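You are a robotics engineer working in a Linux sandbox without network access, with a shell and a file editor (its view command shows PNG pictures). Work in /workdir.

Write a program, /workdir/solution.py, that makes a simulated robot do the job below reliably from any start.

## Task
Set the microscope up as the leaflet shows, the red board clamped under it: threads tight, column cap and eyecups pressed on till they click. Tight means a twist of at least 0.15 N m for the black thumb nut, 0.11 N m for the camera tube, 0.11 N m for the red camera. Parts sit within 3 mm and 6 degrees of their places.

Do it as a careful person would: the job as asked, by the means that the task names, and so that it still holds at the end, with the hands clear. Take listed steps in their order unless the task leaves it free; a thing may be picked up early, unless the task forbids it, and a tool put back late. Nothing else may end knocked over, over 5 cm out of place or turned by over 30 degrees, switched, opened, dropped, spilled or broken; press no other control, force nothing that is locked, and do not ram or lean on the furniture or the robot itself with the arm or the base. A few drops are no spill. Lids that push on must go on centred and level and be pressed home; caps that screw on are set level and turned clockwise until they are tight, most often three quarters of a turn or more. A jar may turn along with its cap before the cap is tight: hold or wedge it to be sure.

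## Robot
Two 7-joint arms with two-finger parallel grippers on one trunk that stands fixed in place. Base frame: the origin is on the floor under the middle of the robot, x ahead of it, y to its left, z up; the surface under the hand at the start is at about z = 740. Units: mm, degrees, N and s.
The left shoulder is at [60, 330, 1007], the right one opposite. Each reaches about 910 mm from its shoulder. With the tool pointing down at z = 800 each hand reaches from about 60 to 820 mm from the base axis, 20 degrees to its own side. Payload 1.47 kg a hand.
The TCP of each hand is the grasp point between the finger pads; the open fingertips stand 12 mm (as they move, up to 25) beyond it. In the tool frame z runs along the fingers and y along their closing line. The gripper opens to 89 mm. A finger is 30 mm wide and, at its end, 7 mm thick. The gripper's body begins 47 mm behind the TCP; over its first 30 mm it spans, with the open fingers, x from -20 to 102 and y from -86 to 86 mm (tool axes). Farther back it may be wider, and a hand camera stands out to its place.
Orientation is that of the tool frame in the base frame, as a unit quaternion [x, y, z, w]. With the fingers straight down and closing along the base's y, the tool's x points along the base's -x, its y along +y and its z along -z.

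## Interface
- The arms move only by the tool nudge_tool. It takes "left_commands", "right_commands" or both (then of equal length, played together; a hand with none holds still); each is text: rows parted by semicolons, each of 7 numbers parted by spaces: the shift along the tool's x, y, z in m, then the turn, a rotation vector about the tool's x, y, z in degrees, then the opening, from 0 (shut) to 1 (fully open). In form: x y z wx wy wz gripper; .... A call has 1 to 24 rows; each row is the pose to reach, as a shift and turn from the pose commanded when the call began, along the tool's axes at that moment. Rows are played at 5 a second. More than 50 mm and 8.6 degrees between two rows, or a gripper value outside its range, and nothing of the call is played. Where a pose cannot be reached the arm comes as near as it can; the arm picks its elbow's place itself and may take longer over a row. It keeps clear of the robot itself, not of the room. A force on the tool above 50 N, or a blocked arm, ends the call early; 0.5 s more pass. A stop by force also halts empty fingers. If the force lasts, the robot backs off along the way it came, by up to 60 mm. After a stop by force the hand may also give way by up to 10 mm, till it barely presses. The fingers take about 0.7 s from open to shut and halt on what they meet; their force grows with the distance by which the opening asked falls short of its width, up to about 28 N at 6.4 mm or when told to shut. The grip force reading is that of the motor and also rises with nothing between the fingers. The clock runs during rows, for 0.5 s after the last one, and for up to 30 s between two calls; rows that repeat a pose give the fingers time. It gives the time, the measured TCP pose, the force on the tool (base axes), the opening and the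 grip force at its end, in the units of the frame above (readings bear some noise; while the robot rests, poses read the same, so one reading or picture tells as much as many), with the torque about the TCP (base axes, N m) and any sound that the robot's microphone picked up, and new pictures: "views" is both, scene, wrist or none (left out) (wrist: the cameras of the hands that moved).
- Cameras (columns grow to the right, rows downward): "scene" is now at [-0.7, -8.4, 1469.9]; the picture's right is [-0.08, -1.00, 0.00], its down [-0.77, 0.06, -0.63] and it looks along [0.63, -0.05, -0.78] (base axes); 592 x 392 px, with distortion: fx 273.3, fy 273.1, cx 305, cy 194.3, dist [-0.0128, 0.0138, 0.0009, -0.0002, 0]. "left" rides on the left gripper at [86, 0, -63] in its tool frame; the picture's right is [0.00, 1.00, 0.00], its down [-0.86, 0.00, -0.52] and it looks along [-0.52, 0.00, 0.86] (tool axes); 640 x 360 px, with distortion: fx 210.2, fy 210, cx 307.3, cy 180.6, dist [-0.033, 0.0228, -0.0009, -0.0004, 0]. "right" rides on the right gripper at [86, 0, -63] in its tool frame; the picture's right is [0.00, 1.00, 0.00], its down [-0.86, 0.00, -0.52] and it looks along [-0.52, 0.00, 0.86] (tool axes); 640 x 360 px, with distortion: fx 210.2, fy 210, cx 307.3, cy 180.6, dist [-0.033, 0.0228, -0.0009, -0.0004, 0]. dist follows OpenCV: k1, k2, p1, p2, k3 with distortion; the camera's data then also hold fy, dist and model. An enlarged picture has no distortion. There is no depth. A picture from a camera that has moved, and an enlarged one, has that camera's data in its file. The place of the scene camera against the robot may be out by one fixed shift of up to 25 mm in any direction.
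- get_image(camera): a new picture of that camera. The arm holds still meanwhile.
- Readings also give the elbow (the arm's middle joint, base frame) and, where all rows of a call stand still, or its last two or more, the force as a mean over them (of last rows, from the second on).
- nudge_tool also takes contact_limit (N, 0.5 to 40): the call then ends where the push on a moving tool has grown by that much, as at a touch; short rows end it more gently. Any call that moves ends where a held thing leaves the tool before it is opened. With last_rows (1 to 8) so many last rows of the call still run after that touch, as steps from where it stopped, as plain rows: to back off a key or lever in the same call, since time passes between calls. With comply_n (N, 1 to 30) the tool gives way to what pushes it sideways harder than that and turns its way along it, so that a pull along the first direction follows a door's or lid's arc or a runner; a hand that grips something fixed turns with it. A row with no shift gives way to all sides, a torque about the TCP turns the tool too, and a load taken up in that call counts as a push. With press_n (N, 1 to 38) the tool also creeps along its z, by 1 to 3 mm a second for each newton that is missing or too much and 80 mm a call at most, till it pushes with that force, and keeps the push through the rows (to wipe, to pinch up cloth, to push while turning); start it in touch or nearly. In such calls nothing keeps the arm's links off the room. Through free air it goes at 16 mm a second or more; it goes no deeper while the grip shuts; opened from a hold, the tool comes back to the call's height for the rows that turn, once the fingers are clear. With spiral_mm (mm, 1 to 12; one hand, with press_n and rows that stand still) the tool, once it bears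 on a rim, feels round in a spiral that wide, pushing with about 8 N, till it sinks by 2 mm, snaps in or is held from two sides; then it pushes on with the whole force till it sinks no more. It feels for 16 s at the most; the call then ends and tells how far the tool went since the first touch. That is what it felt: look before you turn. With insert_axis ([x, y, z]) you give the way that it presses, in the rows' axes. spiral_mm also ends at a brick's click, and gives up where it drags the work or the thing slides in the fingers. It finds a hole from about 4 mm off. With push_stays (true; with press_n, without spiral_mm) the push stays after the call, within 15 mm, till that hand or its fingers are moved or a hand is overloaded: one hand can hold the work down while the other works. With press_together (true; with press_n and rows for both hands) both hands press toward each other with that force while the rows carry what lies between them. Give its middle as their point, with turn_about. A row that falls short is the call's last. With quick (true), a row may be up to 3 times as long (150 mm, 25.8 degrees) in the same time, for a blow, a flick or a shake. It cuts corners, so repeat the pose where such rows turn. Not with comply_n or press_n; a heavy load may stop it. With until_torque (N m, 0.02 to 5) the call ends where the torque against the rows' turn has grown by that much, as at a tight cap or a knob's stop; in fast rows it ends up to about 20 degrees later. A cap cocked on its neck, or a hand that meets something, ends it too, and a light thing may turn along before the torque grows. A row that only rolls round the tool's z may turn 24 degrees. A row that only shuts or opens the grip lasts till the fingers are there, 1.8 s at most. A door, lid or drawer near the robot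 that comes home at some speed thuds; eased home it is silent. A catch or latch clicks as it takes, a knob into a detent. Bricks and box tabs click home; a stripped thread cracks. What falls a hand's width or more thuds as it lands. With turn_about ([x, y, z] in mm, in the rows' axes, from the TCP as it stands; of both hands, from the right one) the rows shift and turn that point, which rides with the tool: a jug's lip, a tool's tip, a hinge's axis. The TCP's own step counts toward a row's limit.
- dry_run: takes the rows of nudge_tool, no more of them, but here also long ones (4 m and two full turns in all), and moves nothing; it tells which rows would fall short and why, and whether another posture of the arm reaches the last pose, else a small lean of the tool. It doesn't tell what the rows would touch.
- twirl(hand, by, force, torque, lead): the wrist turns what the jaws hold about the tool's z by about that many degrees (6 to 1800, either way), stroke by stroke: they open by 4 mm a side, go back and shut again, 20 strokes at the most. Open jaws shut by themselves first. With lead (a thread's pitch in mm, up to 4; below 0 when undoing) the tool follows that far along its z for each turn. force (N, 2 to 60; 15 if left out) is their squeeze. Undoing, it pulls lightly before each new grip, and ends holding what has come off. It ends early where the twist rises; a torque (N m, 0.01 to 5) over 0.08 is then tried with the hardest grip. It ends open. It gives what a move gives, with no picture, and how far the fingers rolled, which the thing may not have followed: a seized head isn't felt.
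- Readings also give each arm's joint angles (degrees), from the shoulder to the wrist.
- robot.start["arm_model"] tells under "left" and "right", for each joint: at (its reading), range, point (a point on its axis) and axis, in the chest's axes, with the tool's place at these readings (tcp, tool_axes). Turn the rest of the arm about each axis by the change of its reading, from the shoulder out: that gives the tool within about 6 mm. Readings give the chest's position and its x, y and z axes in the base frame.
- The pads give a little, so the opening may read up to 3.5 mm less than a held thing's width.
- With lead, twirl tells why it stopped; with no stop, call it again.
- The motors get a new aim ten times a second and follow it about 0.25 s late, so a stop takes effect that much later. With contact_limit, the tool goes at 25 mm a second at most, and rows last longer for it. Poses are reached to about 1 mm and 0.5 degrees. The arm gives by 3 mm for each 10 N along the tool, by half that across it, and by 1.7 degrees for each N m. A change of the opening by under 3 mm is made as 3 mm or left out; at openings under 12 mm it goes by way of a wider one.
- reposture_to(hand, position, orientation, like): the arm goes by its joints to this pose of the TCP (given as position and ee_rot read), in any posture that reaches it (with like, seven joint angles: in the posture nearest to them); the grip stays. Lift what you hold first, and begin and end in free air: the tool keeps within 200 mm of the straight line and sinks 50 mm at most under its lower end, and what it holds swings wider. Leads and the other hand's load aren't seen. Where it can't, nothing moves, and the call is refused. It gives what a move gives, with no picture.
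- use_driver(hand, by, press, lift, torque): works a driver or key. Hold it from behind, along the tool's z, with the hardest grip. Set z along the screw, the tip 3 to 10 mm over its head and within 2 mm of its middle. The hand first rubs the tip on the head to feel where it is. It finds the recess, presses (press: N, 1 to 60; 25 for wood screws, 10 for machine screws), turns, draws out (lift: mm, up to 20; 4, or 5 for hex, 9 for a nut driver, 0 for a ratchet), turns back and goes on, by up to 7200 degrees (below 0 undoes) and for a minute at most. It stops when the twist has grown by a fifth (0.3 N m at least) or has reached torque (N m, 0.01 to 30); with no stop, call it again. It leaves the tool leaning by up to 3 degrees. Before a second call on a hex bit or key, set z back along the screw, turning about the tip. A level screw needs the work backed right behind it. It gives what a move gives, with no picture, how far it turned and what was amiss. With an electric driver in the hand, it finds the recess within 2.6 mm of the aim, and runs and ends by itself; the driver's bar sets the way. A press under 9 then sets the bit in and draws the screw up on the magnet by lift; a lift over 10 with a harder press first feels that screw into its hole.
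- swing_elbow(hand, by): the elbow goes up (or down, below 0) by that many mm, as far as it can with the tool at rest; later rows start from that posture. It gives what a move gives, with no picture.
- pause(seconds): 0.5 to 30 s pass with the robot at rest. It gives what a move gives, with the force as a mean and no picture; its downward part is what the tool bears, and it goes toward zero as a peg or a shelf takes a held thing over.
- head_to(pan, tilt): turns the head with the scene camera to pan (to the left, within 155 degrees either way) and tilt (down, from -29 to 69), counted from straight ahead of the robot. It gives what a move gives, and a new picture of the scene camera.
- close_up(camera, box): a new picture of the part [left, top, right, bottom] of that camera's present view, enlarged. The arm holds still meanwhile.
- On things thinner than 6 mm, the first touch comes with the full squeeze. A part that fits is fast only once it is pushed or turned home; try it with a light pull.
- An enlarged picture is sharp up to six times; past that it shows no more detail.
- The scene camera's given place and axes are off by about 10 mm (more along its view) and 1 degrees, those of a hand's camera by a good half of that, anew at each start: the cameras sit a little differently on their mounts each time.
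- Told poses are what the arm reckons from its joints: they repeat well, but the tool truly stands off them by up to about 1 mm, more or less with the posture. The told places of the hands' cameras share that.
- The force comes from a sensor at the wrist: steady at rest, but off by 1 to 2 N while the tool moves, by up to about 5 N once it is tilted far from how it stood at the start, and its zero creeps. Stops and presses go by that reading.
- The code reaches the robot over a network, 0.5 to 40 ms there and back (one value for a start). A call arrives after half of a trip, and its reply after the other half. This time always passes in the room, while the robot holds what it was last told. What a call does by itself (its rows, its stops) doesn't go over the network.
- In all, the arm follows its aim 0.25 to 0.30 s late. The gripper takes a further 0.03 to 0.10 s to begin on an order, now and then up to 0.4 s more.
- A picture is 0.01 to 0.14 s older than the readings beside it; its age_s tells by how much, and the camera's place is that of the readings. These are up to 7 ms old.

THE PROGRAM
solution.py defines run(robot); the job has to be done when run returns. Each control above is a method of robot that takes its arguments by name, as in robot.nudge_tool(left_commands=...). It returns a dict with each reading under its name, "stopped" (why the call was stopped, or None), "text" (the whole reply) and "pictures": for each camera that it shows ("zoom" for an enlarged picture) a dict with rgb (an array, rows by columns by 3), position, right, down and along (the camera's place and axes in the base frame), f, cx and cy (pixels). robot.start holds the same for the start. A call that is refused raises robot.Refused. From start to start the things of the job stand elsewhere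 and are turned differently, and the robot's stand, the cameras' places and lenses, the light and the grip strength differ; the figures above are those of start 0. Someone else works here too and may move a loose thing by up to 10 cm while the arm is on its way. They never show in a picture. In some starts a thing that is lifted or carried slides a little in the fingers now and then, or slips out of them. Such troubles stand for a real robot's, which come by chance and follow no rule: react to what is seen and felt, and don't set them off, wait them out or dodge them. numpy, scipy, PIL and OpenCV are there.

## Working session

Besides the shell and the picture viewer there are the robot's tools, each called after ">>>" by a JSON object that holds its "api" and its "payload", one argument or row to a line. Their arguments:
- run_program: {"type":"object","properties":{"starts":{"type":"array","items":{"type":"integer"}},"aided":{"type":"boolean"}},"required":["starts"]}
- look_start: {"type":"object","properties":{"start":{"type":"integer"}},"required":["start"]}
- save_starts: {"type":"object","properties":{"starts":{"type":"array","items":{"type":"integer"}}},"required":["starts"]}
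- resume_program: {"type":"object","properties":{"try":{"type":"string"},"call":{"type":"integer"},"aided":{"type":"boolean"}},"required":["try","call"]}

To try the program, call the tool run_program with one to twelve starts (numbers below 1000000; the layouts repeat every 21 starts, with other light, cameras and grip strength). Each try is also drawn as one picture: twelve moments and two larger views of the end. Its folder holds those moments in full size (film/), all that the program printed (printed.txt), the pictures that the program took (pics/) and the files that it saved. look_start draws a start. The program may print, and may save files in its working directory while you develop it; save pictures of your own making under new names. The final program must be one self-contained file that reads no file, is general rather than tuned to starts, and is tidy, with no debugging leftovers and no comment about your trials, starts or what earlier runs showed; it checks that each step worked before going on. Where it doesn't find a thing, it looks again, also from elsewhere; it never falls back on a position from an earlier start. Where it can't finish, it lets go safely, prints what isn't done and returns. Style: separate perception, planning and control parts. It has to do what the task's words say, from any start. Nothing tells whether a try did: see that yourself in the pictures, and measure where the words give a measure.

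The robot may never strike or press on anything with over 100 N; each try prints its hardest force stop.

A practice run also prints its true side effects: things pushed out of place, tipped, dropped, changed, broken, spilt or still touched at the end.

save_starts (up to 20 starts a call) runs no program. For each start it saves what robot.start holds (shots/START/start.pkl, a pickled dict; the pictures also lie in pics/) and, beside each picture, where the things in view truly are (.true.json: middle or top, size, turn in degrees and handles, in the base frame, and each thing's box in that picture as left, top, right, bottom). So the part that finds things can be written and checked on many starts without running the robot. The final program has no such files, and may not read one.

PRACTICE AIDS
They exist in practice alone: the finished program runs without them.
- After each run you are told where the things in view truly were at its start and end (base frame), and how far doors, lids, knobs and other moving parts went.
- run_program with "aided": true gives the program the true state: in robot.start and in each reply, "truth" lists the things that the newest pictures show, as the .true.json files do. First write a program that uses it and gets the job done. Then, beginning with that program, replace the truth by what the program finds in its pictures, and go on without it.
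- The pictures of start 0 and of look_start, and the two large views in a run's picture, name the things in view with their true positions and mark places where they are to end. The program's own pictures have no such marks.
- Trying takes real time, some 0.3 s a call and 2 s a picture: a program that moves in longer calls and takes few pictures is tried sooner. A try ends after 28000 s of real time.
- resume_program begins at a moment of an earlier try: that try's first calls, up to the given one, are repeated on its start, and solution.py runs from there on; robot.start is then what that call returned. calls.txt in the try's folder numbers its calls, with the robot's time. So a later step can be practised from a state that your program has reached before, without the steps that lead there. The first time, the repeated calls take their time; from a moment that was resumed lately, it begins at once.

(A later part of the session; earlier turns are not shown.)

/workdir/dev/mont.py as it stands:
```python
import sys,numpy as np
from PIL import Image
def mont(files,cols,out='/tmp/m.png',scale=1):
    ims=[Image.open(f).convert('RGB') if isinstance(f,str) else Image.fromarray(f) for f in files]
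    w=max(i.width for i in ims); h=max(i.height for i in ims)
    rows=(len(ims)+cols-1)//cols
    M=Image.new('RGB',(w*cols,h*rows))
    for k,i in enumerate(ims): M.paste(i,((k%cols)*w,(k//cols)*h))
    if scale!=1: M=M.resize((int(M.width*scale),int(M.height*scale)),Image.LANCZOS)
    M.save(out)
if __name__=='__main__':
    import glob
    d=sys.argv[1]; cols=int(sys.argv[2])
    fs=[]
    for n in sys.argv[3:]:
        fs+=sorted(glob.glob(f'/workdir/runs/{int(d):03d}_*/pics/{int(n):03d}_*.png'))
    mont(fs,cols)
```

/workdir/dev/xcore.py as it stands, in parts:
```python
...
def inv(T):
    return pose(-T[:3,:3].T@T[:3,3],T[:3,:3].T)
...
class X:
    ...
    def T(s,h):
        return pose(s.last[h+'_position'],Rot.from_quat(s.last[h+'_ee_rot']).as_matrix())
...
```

```bash
cd /workdir/dev; python3 - <<'EOF'
import sys,pickle,glob; sys.path.insert(0,'/workdir/dev')
from mont import mont
L=pickle.load(open('/workdir/runs/006_start8/log.pkl','rb'))
print([(i,p['tag']) for i,p in enumerate(L)])
ims=[p['rgb'][::-1,::-1][:,110:530].copy() for p in L if p['tag'] in('grip','gside','gopen')]
mont(ims,5,scale=.9)
EOF
```

```text
[(0, 'scene'), (1, 'scene'), (2, 'scene'), (3, 'scene'), (4, 'scene'), (5, 'scene'), (6, 'fwide 1'), (7, 'finger'), (8, 'finger'), (9, 'fwide 0.5'), (10, 'finger'), (11, 'fwide 0'), (12, 'finger'), (13, 'fwide 1'), (14, 'finger'), (15, 'finger'), (16, 'fwide 0.5'), (17, 'finger'), (18, 'fwide 0'), (19, 'finger'), (20, 'base'), (21, 'base'), (22, 'base'), (23, 'base'), (24, 'base'), (25, 'socket'), (26, 'column'), (27, 'base'), (28, 'socket'), (29, 'column'), (30, 'base'), (31, 'socket'), (32, 'column'), (33, 'base'), (34, 'socket'), (35, 'column'), (36, 'arm'), (37, 'arm'), (38, 'arm'), (39, 'arm'), (40, 'arm'), (41, 'arm'), (42, 'arm'), (43, 'cam'),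 (44, 'cam'), (45, 'cam'), (46, 'cam'), (47, 'cam'), (48, 'grip'), (49, 'gside'), (50, 'gwide'), (51, 'grip'), (52, 'grip'), (53, 'gopen'), (54, 'gopen'), (55, 'gopen'), (56, 'gopen'), (57, 'gopen'), (58, 'grip')]
```

View /tmp/m.png

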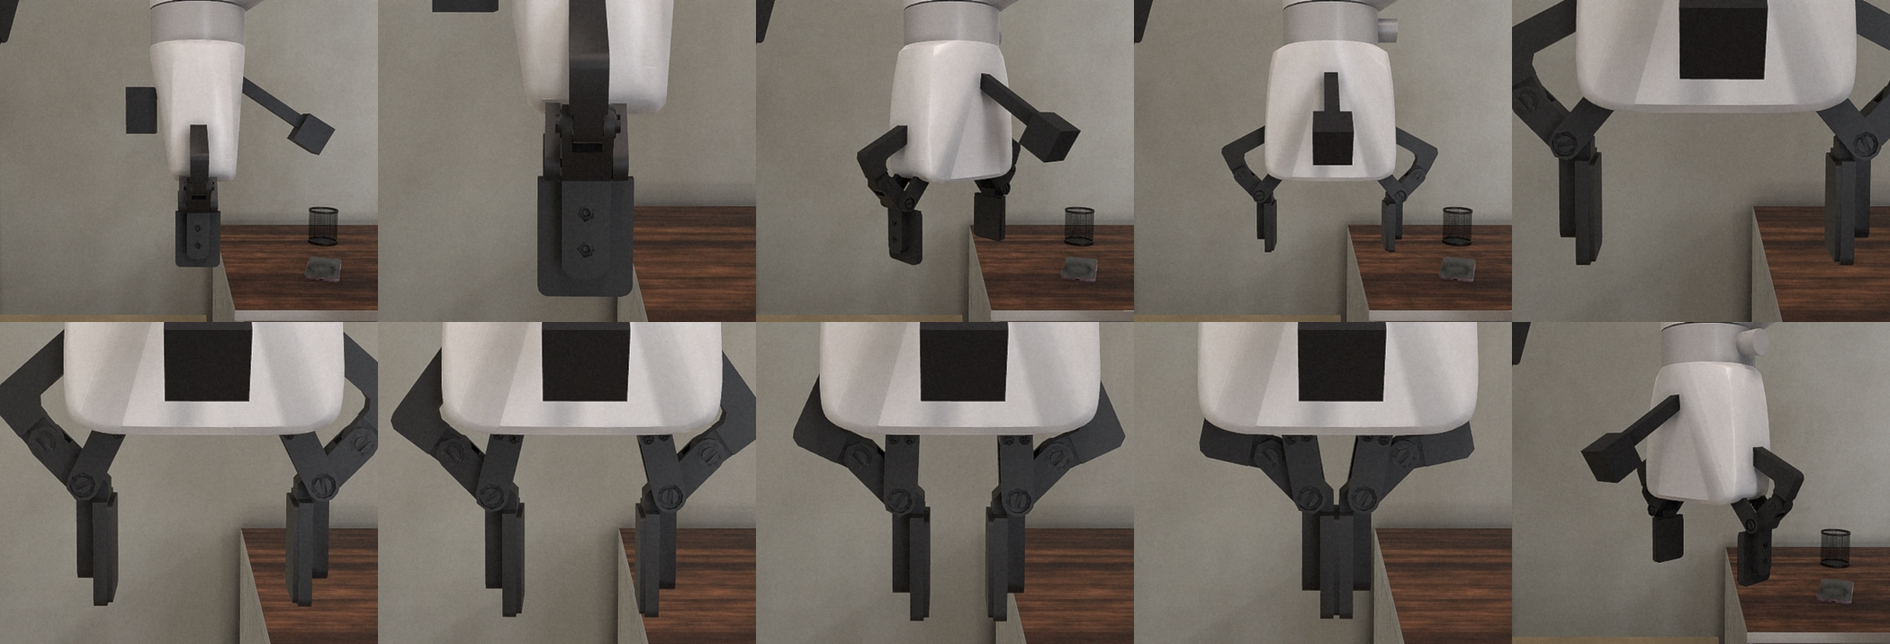

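```bash
cd /workdir/dev; python3 - <<'EOF'
import sys,pickle,glob; sys.path.insert(0,'/workdir/dev')
from mont import mont
L=pickle.load(open('/workdir/runs/006_start8/log.pkl','rb'))
ims=[L[i]['rgb'][::-1,::-1][:,110:530].copy() for i in (24,25,26,28,37,38,39,42,44,45,46,43)]+[L[i]['rgb'][:,110:530] for i in (13,14,15,17)]
mont(ims,4,scale=1)
EOF
```

```text
(no output)
```

View /tmp/m.png

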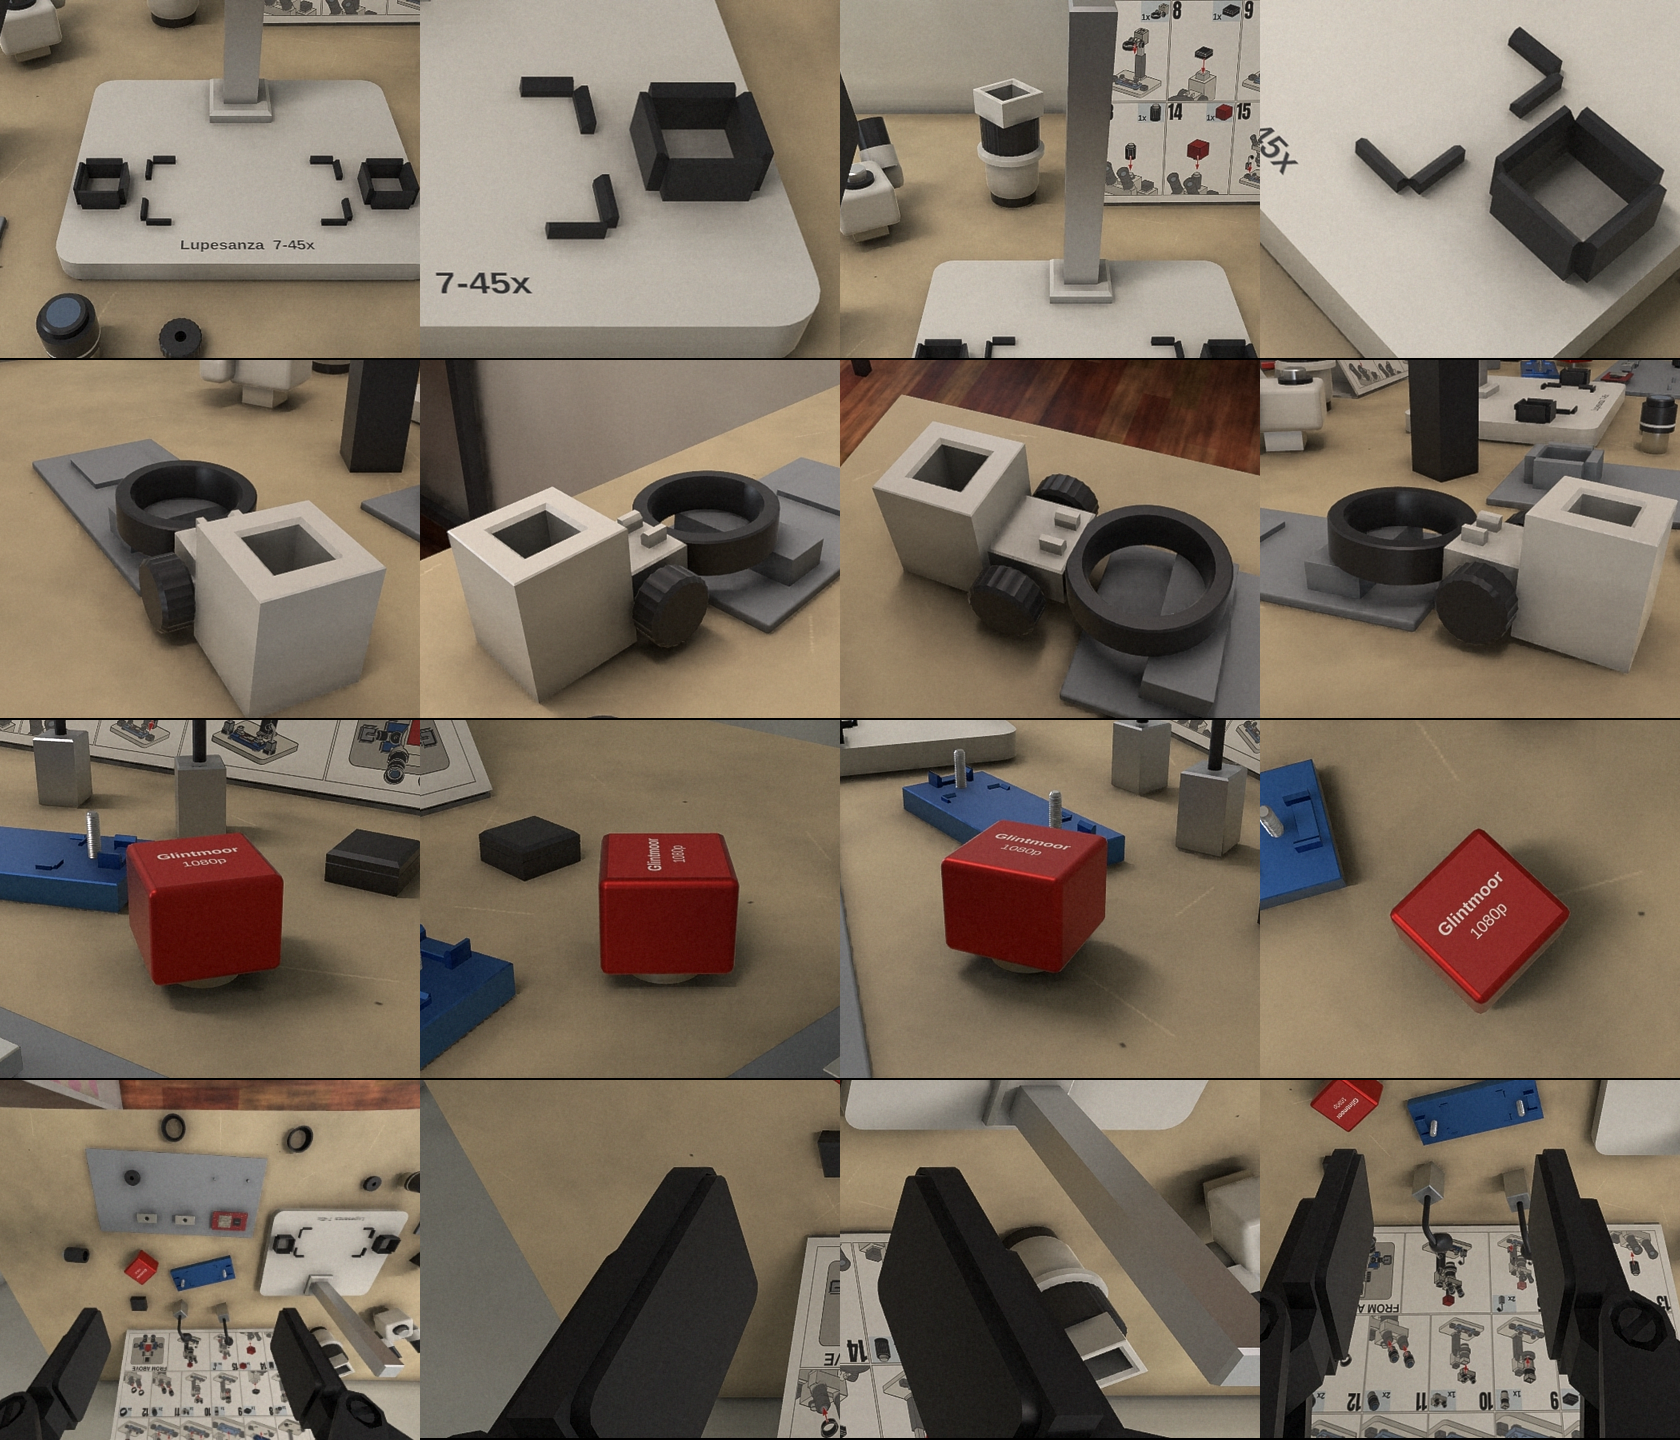

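```bash
mkdir -p /workdir/src && cd /workdir/src; cat > 10_geometry.py <<'EOF'
from dataclasses import dataclass, field
from functools import cached_property
from itertools import product

import cv2
import numpy as np
from scipy.spatial.transform import Rotation

# =====================================================================================
# Geometry
# =====================================================================================

X, Y, Z = np.eye(3)


def unit(v):
    v = np.asarray(v, float)
    return v / np.maximum(np.linalg.norm(v, axis=-1, keepdims=True), 1e-9)


def pose(position=(0, 0, 0), rotation=None):
    matrix = np.eye(4)
    matrix[:3, 3] = position
    if rotation is not None:
        matrix[:3, :3] = rotation
    return matrix


def shift(x=0.0, y=0.0, z=0.0):
    return pose((x, y, z))


def turn(axis, degrees):
    return pose(rotation=Rotation.from_rotvec(unit(axis) * degrees, degrees=True).as_matrix())


def inverse(frame):
    return pose(-frame[:3, :3].T @ frame[:3, 3], frame[:3, :3].T)


def carry(frame, points):
    """The points, given in the frame, in the axes that the frame is given in."""
    return np.asarray(points, float) @ frame[:3, :3].T + frame[:3, 3]


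def twist_of(frame):
    """Shift (mm) and rotation vector (degrees) of a frame."""
    return np.r_[frame[:3, 3], Rotation.from_matrix(frame[:3, :3]).as_rotvec(degrees=True)]


def frame_of(twist):
    return pose(twist[:3], Rotation.from_rotvec(twist[3:], degrees=True).as_matrix())


def gap(first, second):
    """Distance and angle between two frames."""
    twist = twist_of(inverse(first) @ second)
    return np.linalg.norm(twist[:3]), np.linalg.norm(twist[3:])


def angle_between(a, b):
    return np.degrees(np.arccos(np.clip(unit(a) @ unit(b), -1, 1)))


def heading(vector):
    return np.degrees(np.arctan2(vector[1], vector[0]))


def moved(frame, offset):
    """The frame shifted along the base's axes."""
    return pose(offset) @ frame


def blend(first, second, share):
    return first @ frame_of(twist_of(inverse(first) @ second) * share)


def aligned(frame, direction):
    """The frame turned the shortest way so that its z points along the direction."""
    axis = np.cross(frame[:3, 2], direction)
    swing = turn(axis, angle_between(frame[:3, 2], direction))
    return pose(frame[:3, 3], swing[:3, :3] @ frame[:3, :3])


@dataclass
class Solid:
    """A prism along its z whose section is a rectangle with round corners."""
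    paint: str
    half: tuple
    low: float
    high: float
    corner: float = 0.0
    fillet: float = 0.0
    bore: float = 0.0
    flare: float = 0.0
    frame: np.ndarray = field(default_factory=pose)
    crisp: bool = True

    @property
    def is_round(self):
        return self.corner >= min(self.half)

    def outline(self, half, corner, spacing):
        """Points and outward normals all round a section."""
        points, normals = [], []
        for quarter in range(4):
            out, side = turn(Z, 90 * quarter)[:3, :2].T
            reach, width = half[quarter % 2], half[1 - quarter % 2] - corner
            count = int(round(2 * width / spacing))
            for along in (np.arange(count) + 0.5) / max(count, 1) * 2 - 1:
                points.append(out * reach + side * width * along)
                normals.append(out)
            count = int(round(corner * np.pi / 2 / spacing))
            for angle in (np.arange(count) + 0.5) / max(count, 1) * np.pi / 2:
                normals.append(out * np.cos(angle) + side * np.sin(angle))
                points.append(out * (reach - corner) + side * width + corner * normals[-1])
        return np.reshape(points, (-1, 3)), np.reshape(normals, (-1, 3))

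    def edges(self, spacing):
        """Rows of point, normals of the two faces that meet there, and radius of the edge."""
        rows = []
        for level, up, grown in ((self.low, -1, 0.0), (self.high, 1, self.flare)):
            half = np.add(self.half, grown)
            for point, out in zip(*self.outline(half, self.corner + grown, spacing)):
                inset = point + Z * level - self.fillet * (out + up * Z)
                rows.append([*inset, *out, *(up * Z), self.fillet])
            if self.bore:
                bore = self.bore + grown
                for point, out in zip(*self.outline((bore, bore), bore * self.is_round, spacing)):
                    rows.append([*(point + Z * level), *-out, *(up * Z), 0.0])
        count = int(round((self.high - self.low - 2 * self.fillet) / spacing))
        for sx, sy, step in product((1, -1), (1, -1), range(count)):
            share = (step + 0.5) / count
            level = self.low + self.fillet + share * (self.high - self.low - 2 * self.fillet)
            x, y = np.subtract(self.half, self.corner) * (sx, sy)
            rows.append([x, y, level, *(sx * X), *(sy * Y), self.corner + self.flare * share])
        return self.placed(np.reshape(rows, (-1, 10)), 2)

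    def skin(self, spacing):
        """Rows of point and outward normal, spread evenly over the surface."""
        rows = []
        count = int(round((self.high - self.low) / spacing))
        for share in (np.arange(count) + 0.5) / max(count, 1):
            level, grown = Z * (self.low + share * (self.high - self.low)), self.flare * share
            points, out = self.outline(np.add(self.half, grown), self.corner + grown, spacing)
            rows.append(np.c_[points + level, out])
            if self.bore:
                bore = self.bore + grown
                points, out = self.outline((bore, bore), bore * self.is_round, spacing)
                rows.append(np.c_[points + level, -out])
        for level, up, grown in ((self.low, -1, 0.0), (self.high, 1, self.flare)):
            counts = [max(1, int(round(2 * (h + grown) / spacing))) for h in self.half]
            axes = [((np.arange(n) + 0.5) / n * 2 - 1) * (h + grown) for n, h in zip(counts, self.half)]
            rows.append([[x, y, level, 0, 0, up] for x, y in product(*axes)])
        return self.placed(np.vstack(rows), 1)

    def placed(self, rows, directions):
        rows[:, :3] = carry(self.frame, rows[:, :3])
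        for k in range(3, 3 + 3 * directions, 3):
            rows[:, k:k + 3] = rows[:, k:k + 3] @ self.frame[:3, :3].T
        return rows


def block(paint, length, width, low, high, x=0.0, y=0.0, frame=None, **more):
    frame = shift(x, y) if frame is None else frame
    return Solid(paint, (length / 2, width / 2), low, high, frame=frame, **more)


def drum(paint, diameter, low, high, **more):
    return block(paint, diameter, diameter, low, high, corner=diameter / 2, **more)


class Shape:
    """A union of solids, with its distance field, its edges and its surface."""

    def __init__(self, solids, spacing=3.0):
        self.solids, self.spacing = solids, spacing
        into = np.array([inverse(s.frame @ shift(z=(s.low + s.high) / 2)) for s in solids], np.float32)
        self.axes, self.origins = into[:, :3, :3].transpose(1, 0, 2), into[:, :3, 3].T
        self.sizes = np.array([(*s.half, (s.high - s.low) / 2, s.corner, s.fillet, s.bore, s.flare, s.is_round)
                               for s in solids], np.float32).T

    def distance(self, points):
        """Signed distance of each point from the surface."""
        points = np.asarray(points, np.float32)
        x, y, z = (points @ self.axes[k].T + self.origins[k] for k in range(3))
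        half_x, half_y, half_z, corner, fillet, bore, flare, is_round = self.sizes
        grown = flare * np.clip(z / (2 * half_z) + 0.5, 0, 1)
        x, y = np.abs(x), np.abs(y)
        wall = self.beyond(x - half_x + corner, y - half_y + corner) - corner - grown
        outer = self.beyond(wall + fillet, np.abs(z) - half_z + fillet) - fillet
        hole = bore + grown - np.where(is_round, np.sqrt(x * x + y * y), np.maximum(x, y))
        return np.where(bore > 0, np.maximum(outer, hole), outer).min(axis=-1)

    @staticmethod
    def beyond(a, b):
        return np.sqrt(np.maximum(a, 0) ** 2 + np.maximum(b, 0) ** 2) + np.minimum(np.maximum(a, b), 0)

    @cached_property
    def edges(self):
        return np.vstack([s.edges(self.spacing) for s in self.solids if s.crisp])

    @cached_property
    def skin(self):
        """Points, normals and paints of the outer surface."""
        rows = [s.skin(self.spacing) for s in self.solids]
        paints = np.repeat([s.paint for s in self.solids], [len(r) for r in rows])
        points, normals = np.hsplit(np.vstack(rows), 2)
        outer = (self.distance(points + 0.4 * normals) > 0.2) & (self.distance(points) < 1.0)
        return points[outer], normals[outer], paints[outer]

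    @cached_property
    def centre(self):
        return (self.skin[0].min(axis=0) + self.skin[0].max(axis=0)) / 2

    @cached_property
    def radius(self):
        return np.linalg.norm(self.skin[0] - self.centre, axis=1).max() + self.spacing / 2

    def hides(self, points, eye):
        """Which of the points the shape hides from the eye, all in its own frame."""
        rays = unit(eye - points)
        nearest = np.einsum('ij,ij->i', self.centre - points, rays)
        miss = np.linalg.norm(points + rays * nearest[:, None] - self.centre, axis=1)
        end = np.minimum(nearest + self.radius, np.linalg.norm(eye - points, axis=1))
        way = np.maximum(nearest - self.radius, 0.5)
        hidden = np.zeros(len(points), bool)
        going = np.flatnonzero((miss < self.radius) & (way < end))
        while len(going):
            room = self.distance(points[going] + rays[going] * way[going, None])
            hidden[going] = room < 0
            way[going] += np.maximum(room, 0.8 + 0.06 * way[going].clip(max=30))
            going = going[(room >= 0) & (way[going] < end[going])]
        return hidden


@dataclass(eq=False)
class Body:
    """A shape at a place."""
    shape: Shape
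    frame: np.ndarray

    @property
    def centre(self):
        return carry(self.frame, self.shape.centre)

    def distance(self, points):
        return self.shape.distance(carry(inverse(self.frame), points))

    def hides(self, points, eye):
        into = inverse(self.frame)
        return self.shape.hides(carry(into, points), carry(into, eye))
EOF
cat > 30_views.py <<'EOF'


# =====================================================================================
# Perception: pictures, and the fit of a shape's edges to them
# =====================================================================================

class View:
    """An enlarged picture. The camera's mount, shared by its views, corrects the told camera place."""

    def __init__(self, picture, mount, cover=()):
        self.rgb, self.mount, self.cover = picture['rgb'], mount, list(cover)
        self.focal, self.middle = picture['f'], np.array([picture['cx'], picture['cy']])
        axes = np.array([picture['right'], picture['down'], picture['along']], float).T
        self.told = pose(picture['position'], Rotation.from_matrix(axes).as_matrix())
        self.size = np.array(self.rgb.shape[1::-1])

    @property
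    def frame(self):
        return self.told @ self.mount

    @property
    def eye(self):
        return self.frame[:3, 3]

    def project(self, points):
        local = carry(inverse(self.frame), points)
        return self.middle + self.focal * local[..., :2] / np.maximum(local[..., 2:], 1.0)

    def rays(self, pixels):
        local = np.c_[(pixels - self.middle) / self.focal, np.ones(len(pixels))]
        return local @ self.frame[:3, :3].T

    def holds(self, pixels, border=2):
        return np.all((pixels >= border) & (pixels <= self.size - 1 - border), axis=-1)

    def pixel_size(self, point):
        return carry(inverse(self.frame), point)[2] / self.focal

    @cached_property
    def slopes(self):
        tone = cv2.GaussianBlur(np.sqrt(self.rgb.astype(np.float32) + 6), (0, 0), 0.9)
        red, green, blue = cv2.split(tone)
        tone = cv2.merge([(red + green + blue) / 3, 0.8 * (red - blue), 0.8 * (red - green)])
        return [cv2.Sobel(tone, cv2.CV_32F, dx, 1 - dx, scale=1 / 8) for dx in (1, 0)]

    def steps_across(self, pixels, normals, reach, count=4):
        """Offsets and strengths of the clearest colour steps along each normal."""
        offsets = np.arange(-reach - 1, reach + 2, dtype=np.float32)
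        tangents = normals[:, ::-1] * (-1, 1)
        slopes = [0, 0]
        for side, axis in product((-1.5, 0, 1.5), (0, 1)):
            at = ((pixels + side * tangents)[:, None] + offsets[:, None] * normals[:, None]).astype(np.float32)
            slopes[axis] += cv2.remap(self.slopes[axis], at, None, cv2.INTER_LINEAR) / 3
        across, along = (np.linalg.norm(slopes[0] * d[:, :1, None] + slopes[1] * d[:, 1:, None], axis=2)
                         for d in (normals, tangents))
        before, here, after = across[:, :-2], across[:, 1:-1], across[:, 2:]
        strength = np.where((here >= before) & (here > after), here - 1.5 * along[:, 1:-1], 0).clip(min=0)
        exact = offsets[1:-1] + 0.5 * (before - after) / np.minimum(before - 2 * here + after, -1e-6)
        best = np.argsort(-strength, axis=1)[:, :count]
        return np.take_along_axis(exact, best, 1), np.take_along_axis(strength, best, 1)


def visible_edges(body, view, others=()):
    """Indices, places and tangents of the body's edge points that the view shows."""
    rows = body.shape.edges
    point, first, second, radius = rows[:, :3], rows[:, 3:6], rows[:, 6:9], rows[:, 9]
    sight = unit(carry(inverse(body.frame), view.eye) - point)
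    facing = np.einsum('ij,ij->i', first, sight), np.einsum('ij,ij->i', second, sight)
    contour = facing[0] * facing[1] < 0
    crease = (np.minimum(*facing) > 0.15) & (radius < 1.6)
    out = unit(np.where(contour[:, None], first * np.abs(facing[1])[:, None] + second * np.abs(facing[0])[:, None],
                        first + second))
    tangent = np.cross(first, second)
    local = point + radius[:, None] * out
    keep = np.flatnonzero((contour | crease) & (np.abs(np.einsum('ij,ij->i', tangent, sight)) < 0.93))
    keep = keep[view.holds(view.project(carry(body.frame, local[keep])), 4)]
    clear = local + 0.5 * out
    sunk = (body.shape.distance(clear[keep]) < 0.25) & ~crease[keep] | (body.shape.distance(clear[keep]) < 0.15)
    keep = keep[~sunk]
    for other in (body, *others, *view.cover):
        keep = keep[~other.hides(carry(body.frame, clear[keep]), view.eye)]
    return keep, local[keep], tangent[keep]


class EdgeMatch:
    """The colour steps of one view that lie near a body's visible edges."""

    FAINT, CLEAR = 0.035, 0.25

    def __init__(self, body, view, reach, others=()):
        self.body, self.view = body, view
        self.index, self.local, tangents = visible_edges(body, view, others)
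        self.scale = view.pixel_size(body.centre)
        if not len(self.local):
            return
        points = carry(body.frame, self.local)
        self.pixels = view.project(points)
        along = unit(view.project(points + 0.2 * tangents @ body.frame[:3, :3].T) - self.pixels)
        self.normals = along[:, ::-1] * (1, -1)
        self.offsets, strength = view.steps_across(self.pixels, self.normals, int(np.clip(reach / self.scale, 3, 60)))
        self.trust = np.clip((strength - self.FAINT) / (self.CLEAR - self.FAINT), 0, 1) ** 0.5

    def misfit(self, tolerance):
        """Offset (pixels) of the likeliest step from each edge point as it now projects, and its weight."""
        went = np.einsum('ij,ij->i', self.view.project(carry(self.body.frame, self.local)) - self.pixels, self.normals)
        offsets = self.offsets - went[:, None]
        weights = self.trust * np.exp(-0.5 * (offsets / max(tolerance / self.scale, 0.7)) ** 2)
        best = weights.argmax(axis=1)[:, None]
        return np.take_along_axis(offsets, best, 1)[:, 0], np.take_along_axis(weights, best, 1)[:, 0]

    def leverage(self, frame):
        """Pixels that each edge point moves for a unit twist of the body about the frame."""
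        camera = self.view.frame
        points = carry(self.body.frame, self.local)
        seen = carry(inverse(camera), points)
        lean = -np.einsum('ij,ij->i', self.normals, seen[:, :2]) / seen[:, 2]
        pull = np.c_[self.normals, lean] * self.view.focal / seen[:, 2:] @ camera[:3, :3].T @ frame[:3, :3]
        return np.c_[pull, np.radians(np.cross(carry(inverse(frame), points), pull))]
EOF
cd /workdir/dev; cat > lib.py <<'EOF'
import glob,sys,pickle,time,json
sys.path.insert(0,'/workdir/dev')
def load_src(ns,upto='99'):
    for f in sorted(glob.glob('/workdir/src/*.py')):
        if f.split('/')[-1][:2]<=upto: exec(compile(open(f).read(),f,'exec'),ns)
load_src(globals())
from mont import mont
np.set_printoptions(precision=2,suppress=True,linewidth=170)
def log(n): return pickle.load(open(glob.glob('/workdir/runs/%03d_*/log.pkl'%n)[0],'rb'))
def overlay(view,bodies,k=1,crop=None,others=(),flip=True,gain=1.0):
    im=cv2.resize((255*(view.rgb/255.)**(1/gain)).astype(np.uint8),None,fx=k,fy=k,interpolation=cv2.INTER_CUBIC); al=[]
    for b in bodies:
        i,l,t=visible_edges(b,view,[o for o in list(bodies)+list(others) if o is not b])
        if not len(l): continue
        P=carry(b.frame,l); uv=view.project(P); al.append(uv)
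        d=t@b.frame[:3,:3].T*b.shape.spacing*.2
        for a,c in zip(view.project(P-d),view.project(P+d)):
            cv2.line(im,tuple(np.round(((a+.5)*k-.5)*16).astype(int).tolist()),tuple(np.round(((c+.5)*k-.5)*16).astype(int).tolist()),(0,255,0),1,cv2.LINE_AA,4)
    if crop and al:
        uv=np.vstack(al); c=(uv.min(0)+uv.max(0))/2*k; h=max((uv.max(0)-uv.min(0)).max()*k/2*1.12,20)
        s=crop/2/h; im=cv2.warpAffine(im,np.array([[s,0,crop/2-s*c[0]],[0,s,crop/2-s*c[1]]]),(crop,crop),flags=cv2.INTER_AREA if s<1 else cv2.INTER_LINEAR)
    return im[::-1,::-1].copy() if flip else im
EOF
cat > mfit.py <<'EOF'
"""dev: joint fit of model parameters, poses and camera mounts"""
from lib import *
import re
class Inst:
    def __init__(s,name,frame,views,sig=(30,30,30,10,10,30),rigid=None):
        s.name,s.frame,s.views,s.sig=name,frame,views,np.array(sig,float); s.f0=frame.copy(); s.rigid=rigid
def edge_local(shape,idx,view,frame):
    rows=shape.edges[idx]; point,first,second,radius=rows[:,:3],rows[:,3:6],rows[:,6:9],rows[:,9]
    sight=unit(carry(inverse(frame),view.eye)-point); f0=(first*sight).sum(1); f1=(second*sight).sum(1)
    out=unit(np.where((f0*f1<0)[:,None],first*np.abs(f1)[:,None]+second*np.abs(f0)[:,None],first+second))
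    return point+radius[:,None]*out
def mfit(build,par,free,insts,mounts,sched=((6,3),(4,1.5),(2,.7),(1.2,.35),(1,.25)),viewsig=(.5,.05),verbose=True):
    """build[name](par)->solids; mounts: list of mount arrays that are free"""
    views=list({id(v):v for i in insts for v in i.views}.values())
    for v in views:
        if not hasattr(v,'told0'): v.told0=v.told.copy()
    p0=dict(par)
    nP=len(free); oI=nP; oM=oI+6*len(insts); oV=oM+6*len(mounts); N=oV+6*len(views)
    names={i.name for i in insts}
    for reach,tol in sched:
      for rep in range(2):
        sh={n:Shape(build[n](par),SP.get(n,2.)) for n in names}
        dsh={}
        for n in names:
            for k in free:
                for e in (1e-3,-1e-3):
                    q=dict(par); q[k]+=e; s2=Shape(build[n](q),SP.get(n,2.))
                    if s2.edges.shape==sh[n].edges.shape:
                        if np.abs(s2.edges-sh[n].edges).max()>1e-7: dsh[n,k]=(s2,e)
                        break
        Ms=[]
        for ii,i in enumerate(insts):
            i.body=Body(sh[i.name],i.frame)
            for v in i.views:
                m=EdgeMatch(i.body,v,reach)
                if len(m.local)>3:
                    m.ii=ii; m.D={k:(edge_local(dsh[i.name,k][0],m.index,v,i.frame)-m.local)/dsh[i.name,k][1] for k in free if (i.name,k) in dsh}; Ms.append(m)
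        for it in range(4):
            H=np.zeros((N,N)); g=np.zeros(N); tot=[]
            for m in Ms:
                i=insts[m.ii]; r,w=m.misfit(tol); J=np.zeros((len(r),N)); L=m.leverage(i.body.frame)
                J[:,oI+6*m.ii:oI+6*m.ii+6]=L
                for k,D in m.D.items(): J[:,free.index(k)]=(L[:,:3]*D).sum(1)
                Lc=-m.leverage(m.view.frame)
                for mi,mt in enumerate(mounts):
                    if mt is m.view.mount: J[:,oM+6*mi:oM+6*mi+6]=Lc
                vi=[id(v) for v in views].index(id(m.view))
                if not getattr(m.view,'rigid',False): J[:,oV+6*vi:oV+6*vi+6]=Lc
                W=w/(max(tol/m.scale,1)**2)/4
                H+=J.T@(J*W[:,None]); g+=J.T@(W*r); tot.append((w.mean(),np.sqrt((w*r*r).sum()/max(w.sum(),1e-9))*m.scale)); m.q=tot[-1]
            pr=np.zeros(N); x=np.zeros(N)
            pr[:nP]=1/3.**2; x[:nP]=[par[k]-p0[k] for k in free]
            for ii,i in enumerate(insts): pr[oI+6*ii:oI+6*ii+6]=1/i.sig**2; x[oI+6*ii:oI+6*ii+6]=twist_of(inverse(i.f0)@i.body.frame)
            for mi,mt in enumerate(mounts): pr[oM+6*mi:oM+6*mi+6]=[1/25]*3+[1/.6**2]*3; x[oM+6*mi:oM+6*mi+6]=twist_of(mt)
            for vi,v in enumerate(views): pr[oV+6*vi:oV+6*vi+6]=[1/viewsig[0]**2]*3+[1/viewsig[1]**2]*3; x[oV+6*vi:oV+6*vi+6]=twist_of(inverse(v.told0)@v.told)
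            d=np.linalg.solve(H+np.diag(pr),g-pr*x)
            for k,e in zip(free,d): par[k]+=e
            for m in Ms:
                for k,D in m.D.items(): m.local=m.local+D*d[free.index(k)]
            for ii,i in enumerate(insts): i.body.frame=i.frame=i.body.frame@frame_of(d[oI+6*ii:oI+6*ii+6])
            for mi,mt in enumerate(mounts): mt[:]=mt@frame_of(d[oM+6*mi:oM+6*mi+6])
            for vi,v in enumerate(views): v.told=v.told@frame_of(d[oV+6*vi:oV+6*vi+6])
    for i in insts: i.body=Body(Shape(build[i.name](par),SP.get(i.name,2.)),i.frame)
    if verbose:
        sd=np.sqrt(np.diag(np.linalg.inv(H+np.diag(pr))))
        print(' '.join('%s=%.2f(%.2f)'%(k,par[k],s) for k,s in zip(free,sd)))
        for ii,i in enumerate(insts): print(i.name,twist_of(i.frame),'q',np.mean([m.q for m in Ms if m.ii==ii],axis=0))
        for mt in mounts: print('mount',twist_of(mt))
        print('view dev rms',np.sqrt(np.mean([twist_of(inverse(v.told0)@v.told)**2 for v in views],axis=0)))
SP={'base':4.}
EOF
cat > m1.py <<'EOF'
from mfit import *
L=log(6); M={c:pose() for c in('left','right','scene')}
V=[View(p,M[p['cam']]) for p in L]
def bp(v,uv,z):
    r=v.rays(np.array([uv],float))[0]; return v.eye+r*(z-v.eye[2])/r[2]
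def f(i,u,v,z): return bp(V[i],(639-(u+110),359-v),z)
for u,v in((56,262),(92,80),(378,82),(210,122),(272,122),(153,163),(174,163),(310,163),(148,224),(343,224),(80,208),(122,208)): print(u,v,f(24,u,v,760))
for u,v in((101,96),(152,96),(127,238),(186,238),(174,133),(186,203),(243,200),(338,200),(400,300),(200,326)): print(u,v,f(25,u,v,760))
EOF
python3 m1.py
```

```text
56 262 [548.52  73.51 760.  ]
92 80 [740.98  81.54 760.  ]
378 82 [ 738.24 -164.32  760.  ]
210 122 [683.64 -20.17 760.  ]
272 122 [683.7  -68.91 760.  ]
153 163 [636.51  21.12 760.  ]
174 163 [636.52   5.92 760.  ]
310 163 [636.64 -92.54 760.  ]
148 224 [578.78  20.04 760.  ]
343 224 [ 578.93 -106.26  760.  ]
80 208 [592.65  66.48 760.  ]
122 208 [592.69  38.5  760.  ]
101 96 [634.94 -92.12 760.  ]
152 96 [ 634.96 -108.05  760.  ]
127 238 [577.15 -91.74 760.  ]
186 238 [ 577.17 -108.22  760.  ]
174 133 [ 618.63 -112.08  760.  ]
186 203 [ 590.25 -110.59  760.  ]
243 200 [ 591.42 -127.18  760.  ]
338 200 [ 591.45 -154.48  760.  ]
400 300 [ 555.67 -161.45  760.  ]
200 326 [ 547.12 -106.46  760.  ]
```

```bash
cd /workdir/dev; cat > pm.py <<'EOF'
from mfit import *
S2=(1,-1)
def base(p):
    h=p['b_h']; s=[block('pale',p['b_l'],p['b_w'],0,h,x=p['b_x'],corner=p['b_r']),
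       block('pale',p['f_w'],p['f_w'],h,p['f_h'],x=p['c_x']),
       block('pale',p['f2_w'],p['f2_w'],p['f_h'],p['f2_h'],x=p['c_x']),
       block('pale',p['c_w'],p['c_w'],p['f2_h'],p['c_h'],x=p['c_x'],fillet=p['c_f'])]
    for a in S2:
        for b in S2:
            s.append(block('dark',p['g_t'],p['g_l'],h,p['g_h'],x=a*p['g_x'],y=b*p['g_y']))
            s.append(block('dark',p['g_l'],p['g_t'],h,p['g_h'],x=a*p['g2_x'],y=b*p['g2_y']))
            s.append(block('dark',p['s_t'],p['s_l'],h,p['s_h'],x=b*p['s_o'],y=a*p['s_y']))
            s.append(block('dark',p['s_l'],p['s_t'],h,p['s_h'],y=a*p['s_y']+b*p['s_o']))
    return s
def finger(p):
    s=[]
    for a in S2:
        F=shift(0,a*p['w'],p['tip'])@turn(X,-90*a)
        s.append(block('dark',p['p_w'],p['p_l'],0,p['p_t'],frame=F@shift(0,a*(p['p_l']/2+p['p_in'])),corner=p['p_r']))
        s.append(block('dark',p['q_w'],p['q_l'],p['p_t'],p['q_t'],frame=F@shift(0,a*p['q_l']/2),corner=p['q_r']))
        s.append(block('dark',p['r_w'],p['r_l'],p['q_t'],p['r_t'],frame=F@shift(0,a*(p['r_l']/2+p['r_in'])),corner=p['r_r']))
    return s
B=dict(base=base,finger=finger)
P=dict(b_h=20,b_l=190,b_w=240,b_x=37,b_r=15,f_w=48,f_h=26,f2_w=40,f2_h=30,c_x=98,c_w=28,c_h=220,c_f=1.,g_t=3,g_l=16,g_h=26,g_x=28,g_y=56.5,g2_x=18.5,g2_y=66,s_t=3.5,s_l=27,s_h=38,s_o=14.5,s_y=97,
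 w=44.4,tip=12,p_w=28,p_l=56,p_t=2,p_in=1,p_r=3,q_w=30,q_l=58,q_t=6,q_r=3,r_w=16,r_l=50,r_t=11,r_in=9,r_r=4)
import os
PF='/workdir/dev/par.json'
def loadP():
    if os.path.exists(PF): P.update(json.load(open(PF)))
def saveP(keys):
    old=json.load(open(PF)) if os.path.exists(PF) else {}
    old.update({k:round(float(P[k]),2) for k in keys}); json.dump(old,open(PF,'w'))
def keys(*pre): return [k for k in P if k.split('_')[0] in pre]
EOF
cat > m2.py <<'EOF'
from pm import *
L=log(6); M={c:pose() for c in('left','right','scene')}
V=[View(p,M[p['cam']]) for p in L]
vs=[V[i] for i in range(20,36)]
I=Inst('base',shift(606.5,-43.5,740),vs,sig=(30,30,.1,.1,.1,30))
t=time.time()
mfit(B,P,[],[I],[M['left'],M['right']],sched=((14,7),(8,4),(5,2)))
fr=[k for k in keys('b','f','f2','c','g','g2','s') if k not in('c_f',)]
mfit(B,P,fr,[I],[M['left'],M['right']])
print(time.time()-t)
mont([overlay(V[i],[I.body]) for i in (24,25,26,28,22,35)],2)
pickle.dump((M,I.frame),open('/tmp/M6.pkl','wb')); saveP(fr)
EOF
python3 m2.py
```

```text
base [601.81 -39.18 740.     0.01  -0.05   0.13] q [0.8  0.91]
mount [ 5.24  0.89  2.66 -0.    0.1   0.08]
mount [ 3.48  3.44 -4.94  0.85  0.17 -0.05]
view dev rms [0.15 0.28 0.11 0.02 0.01 0.  ]
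b_h=16.81(0.18) b_l=192.35(1.02) b_w=242.96(1.27) b_x=35.41(0.21) b_r=16.59(0.27) f_w=48.81(0.32) f_h=23.84(0.27) f2_w=42.34(0.33) f2_h=26.91(0.28) c_x=98.22(0.53) c_w=26.31(0.16) c_h=215.01(1.14) g_t=-0.01(0.09) g_l=16.15(0.24) g_h=21.65(0.22) g_x=30.84(0.18) g_y=57.19(0.34) g2_x=18.73(0.18) g2_y=69.29(0.37) s_t=-0.01(0.07) s_l=25.19(0.19) s_h=32.79(0.24) s_o=16.56(0.09) s_y=97.14(0.51)
base [602.84 -39.32 740.     0.04  -0.07   0.2 ] q [0.78 0.11]
mount [ 7.06 -3.36  1.91 -0.27 -0.15  0.1 ]
mount [ 2.26 -1.23 -5.62  0.54  0.37 -0.08]
view dev rms [0.22 0.41 0.25 0.03 0.01 0.01]
12.948339223861694
```

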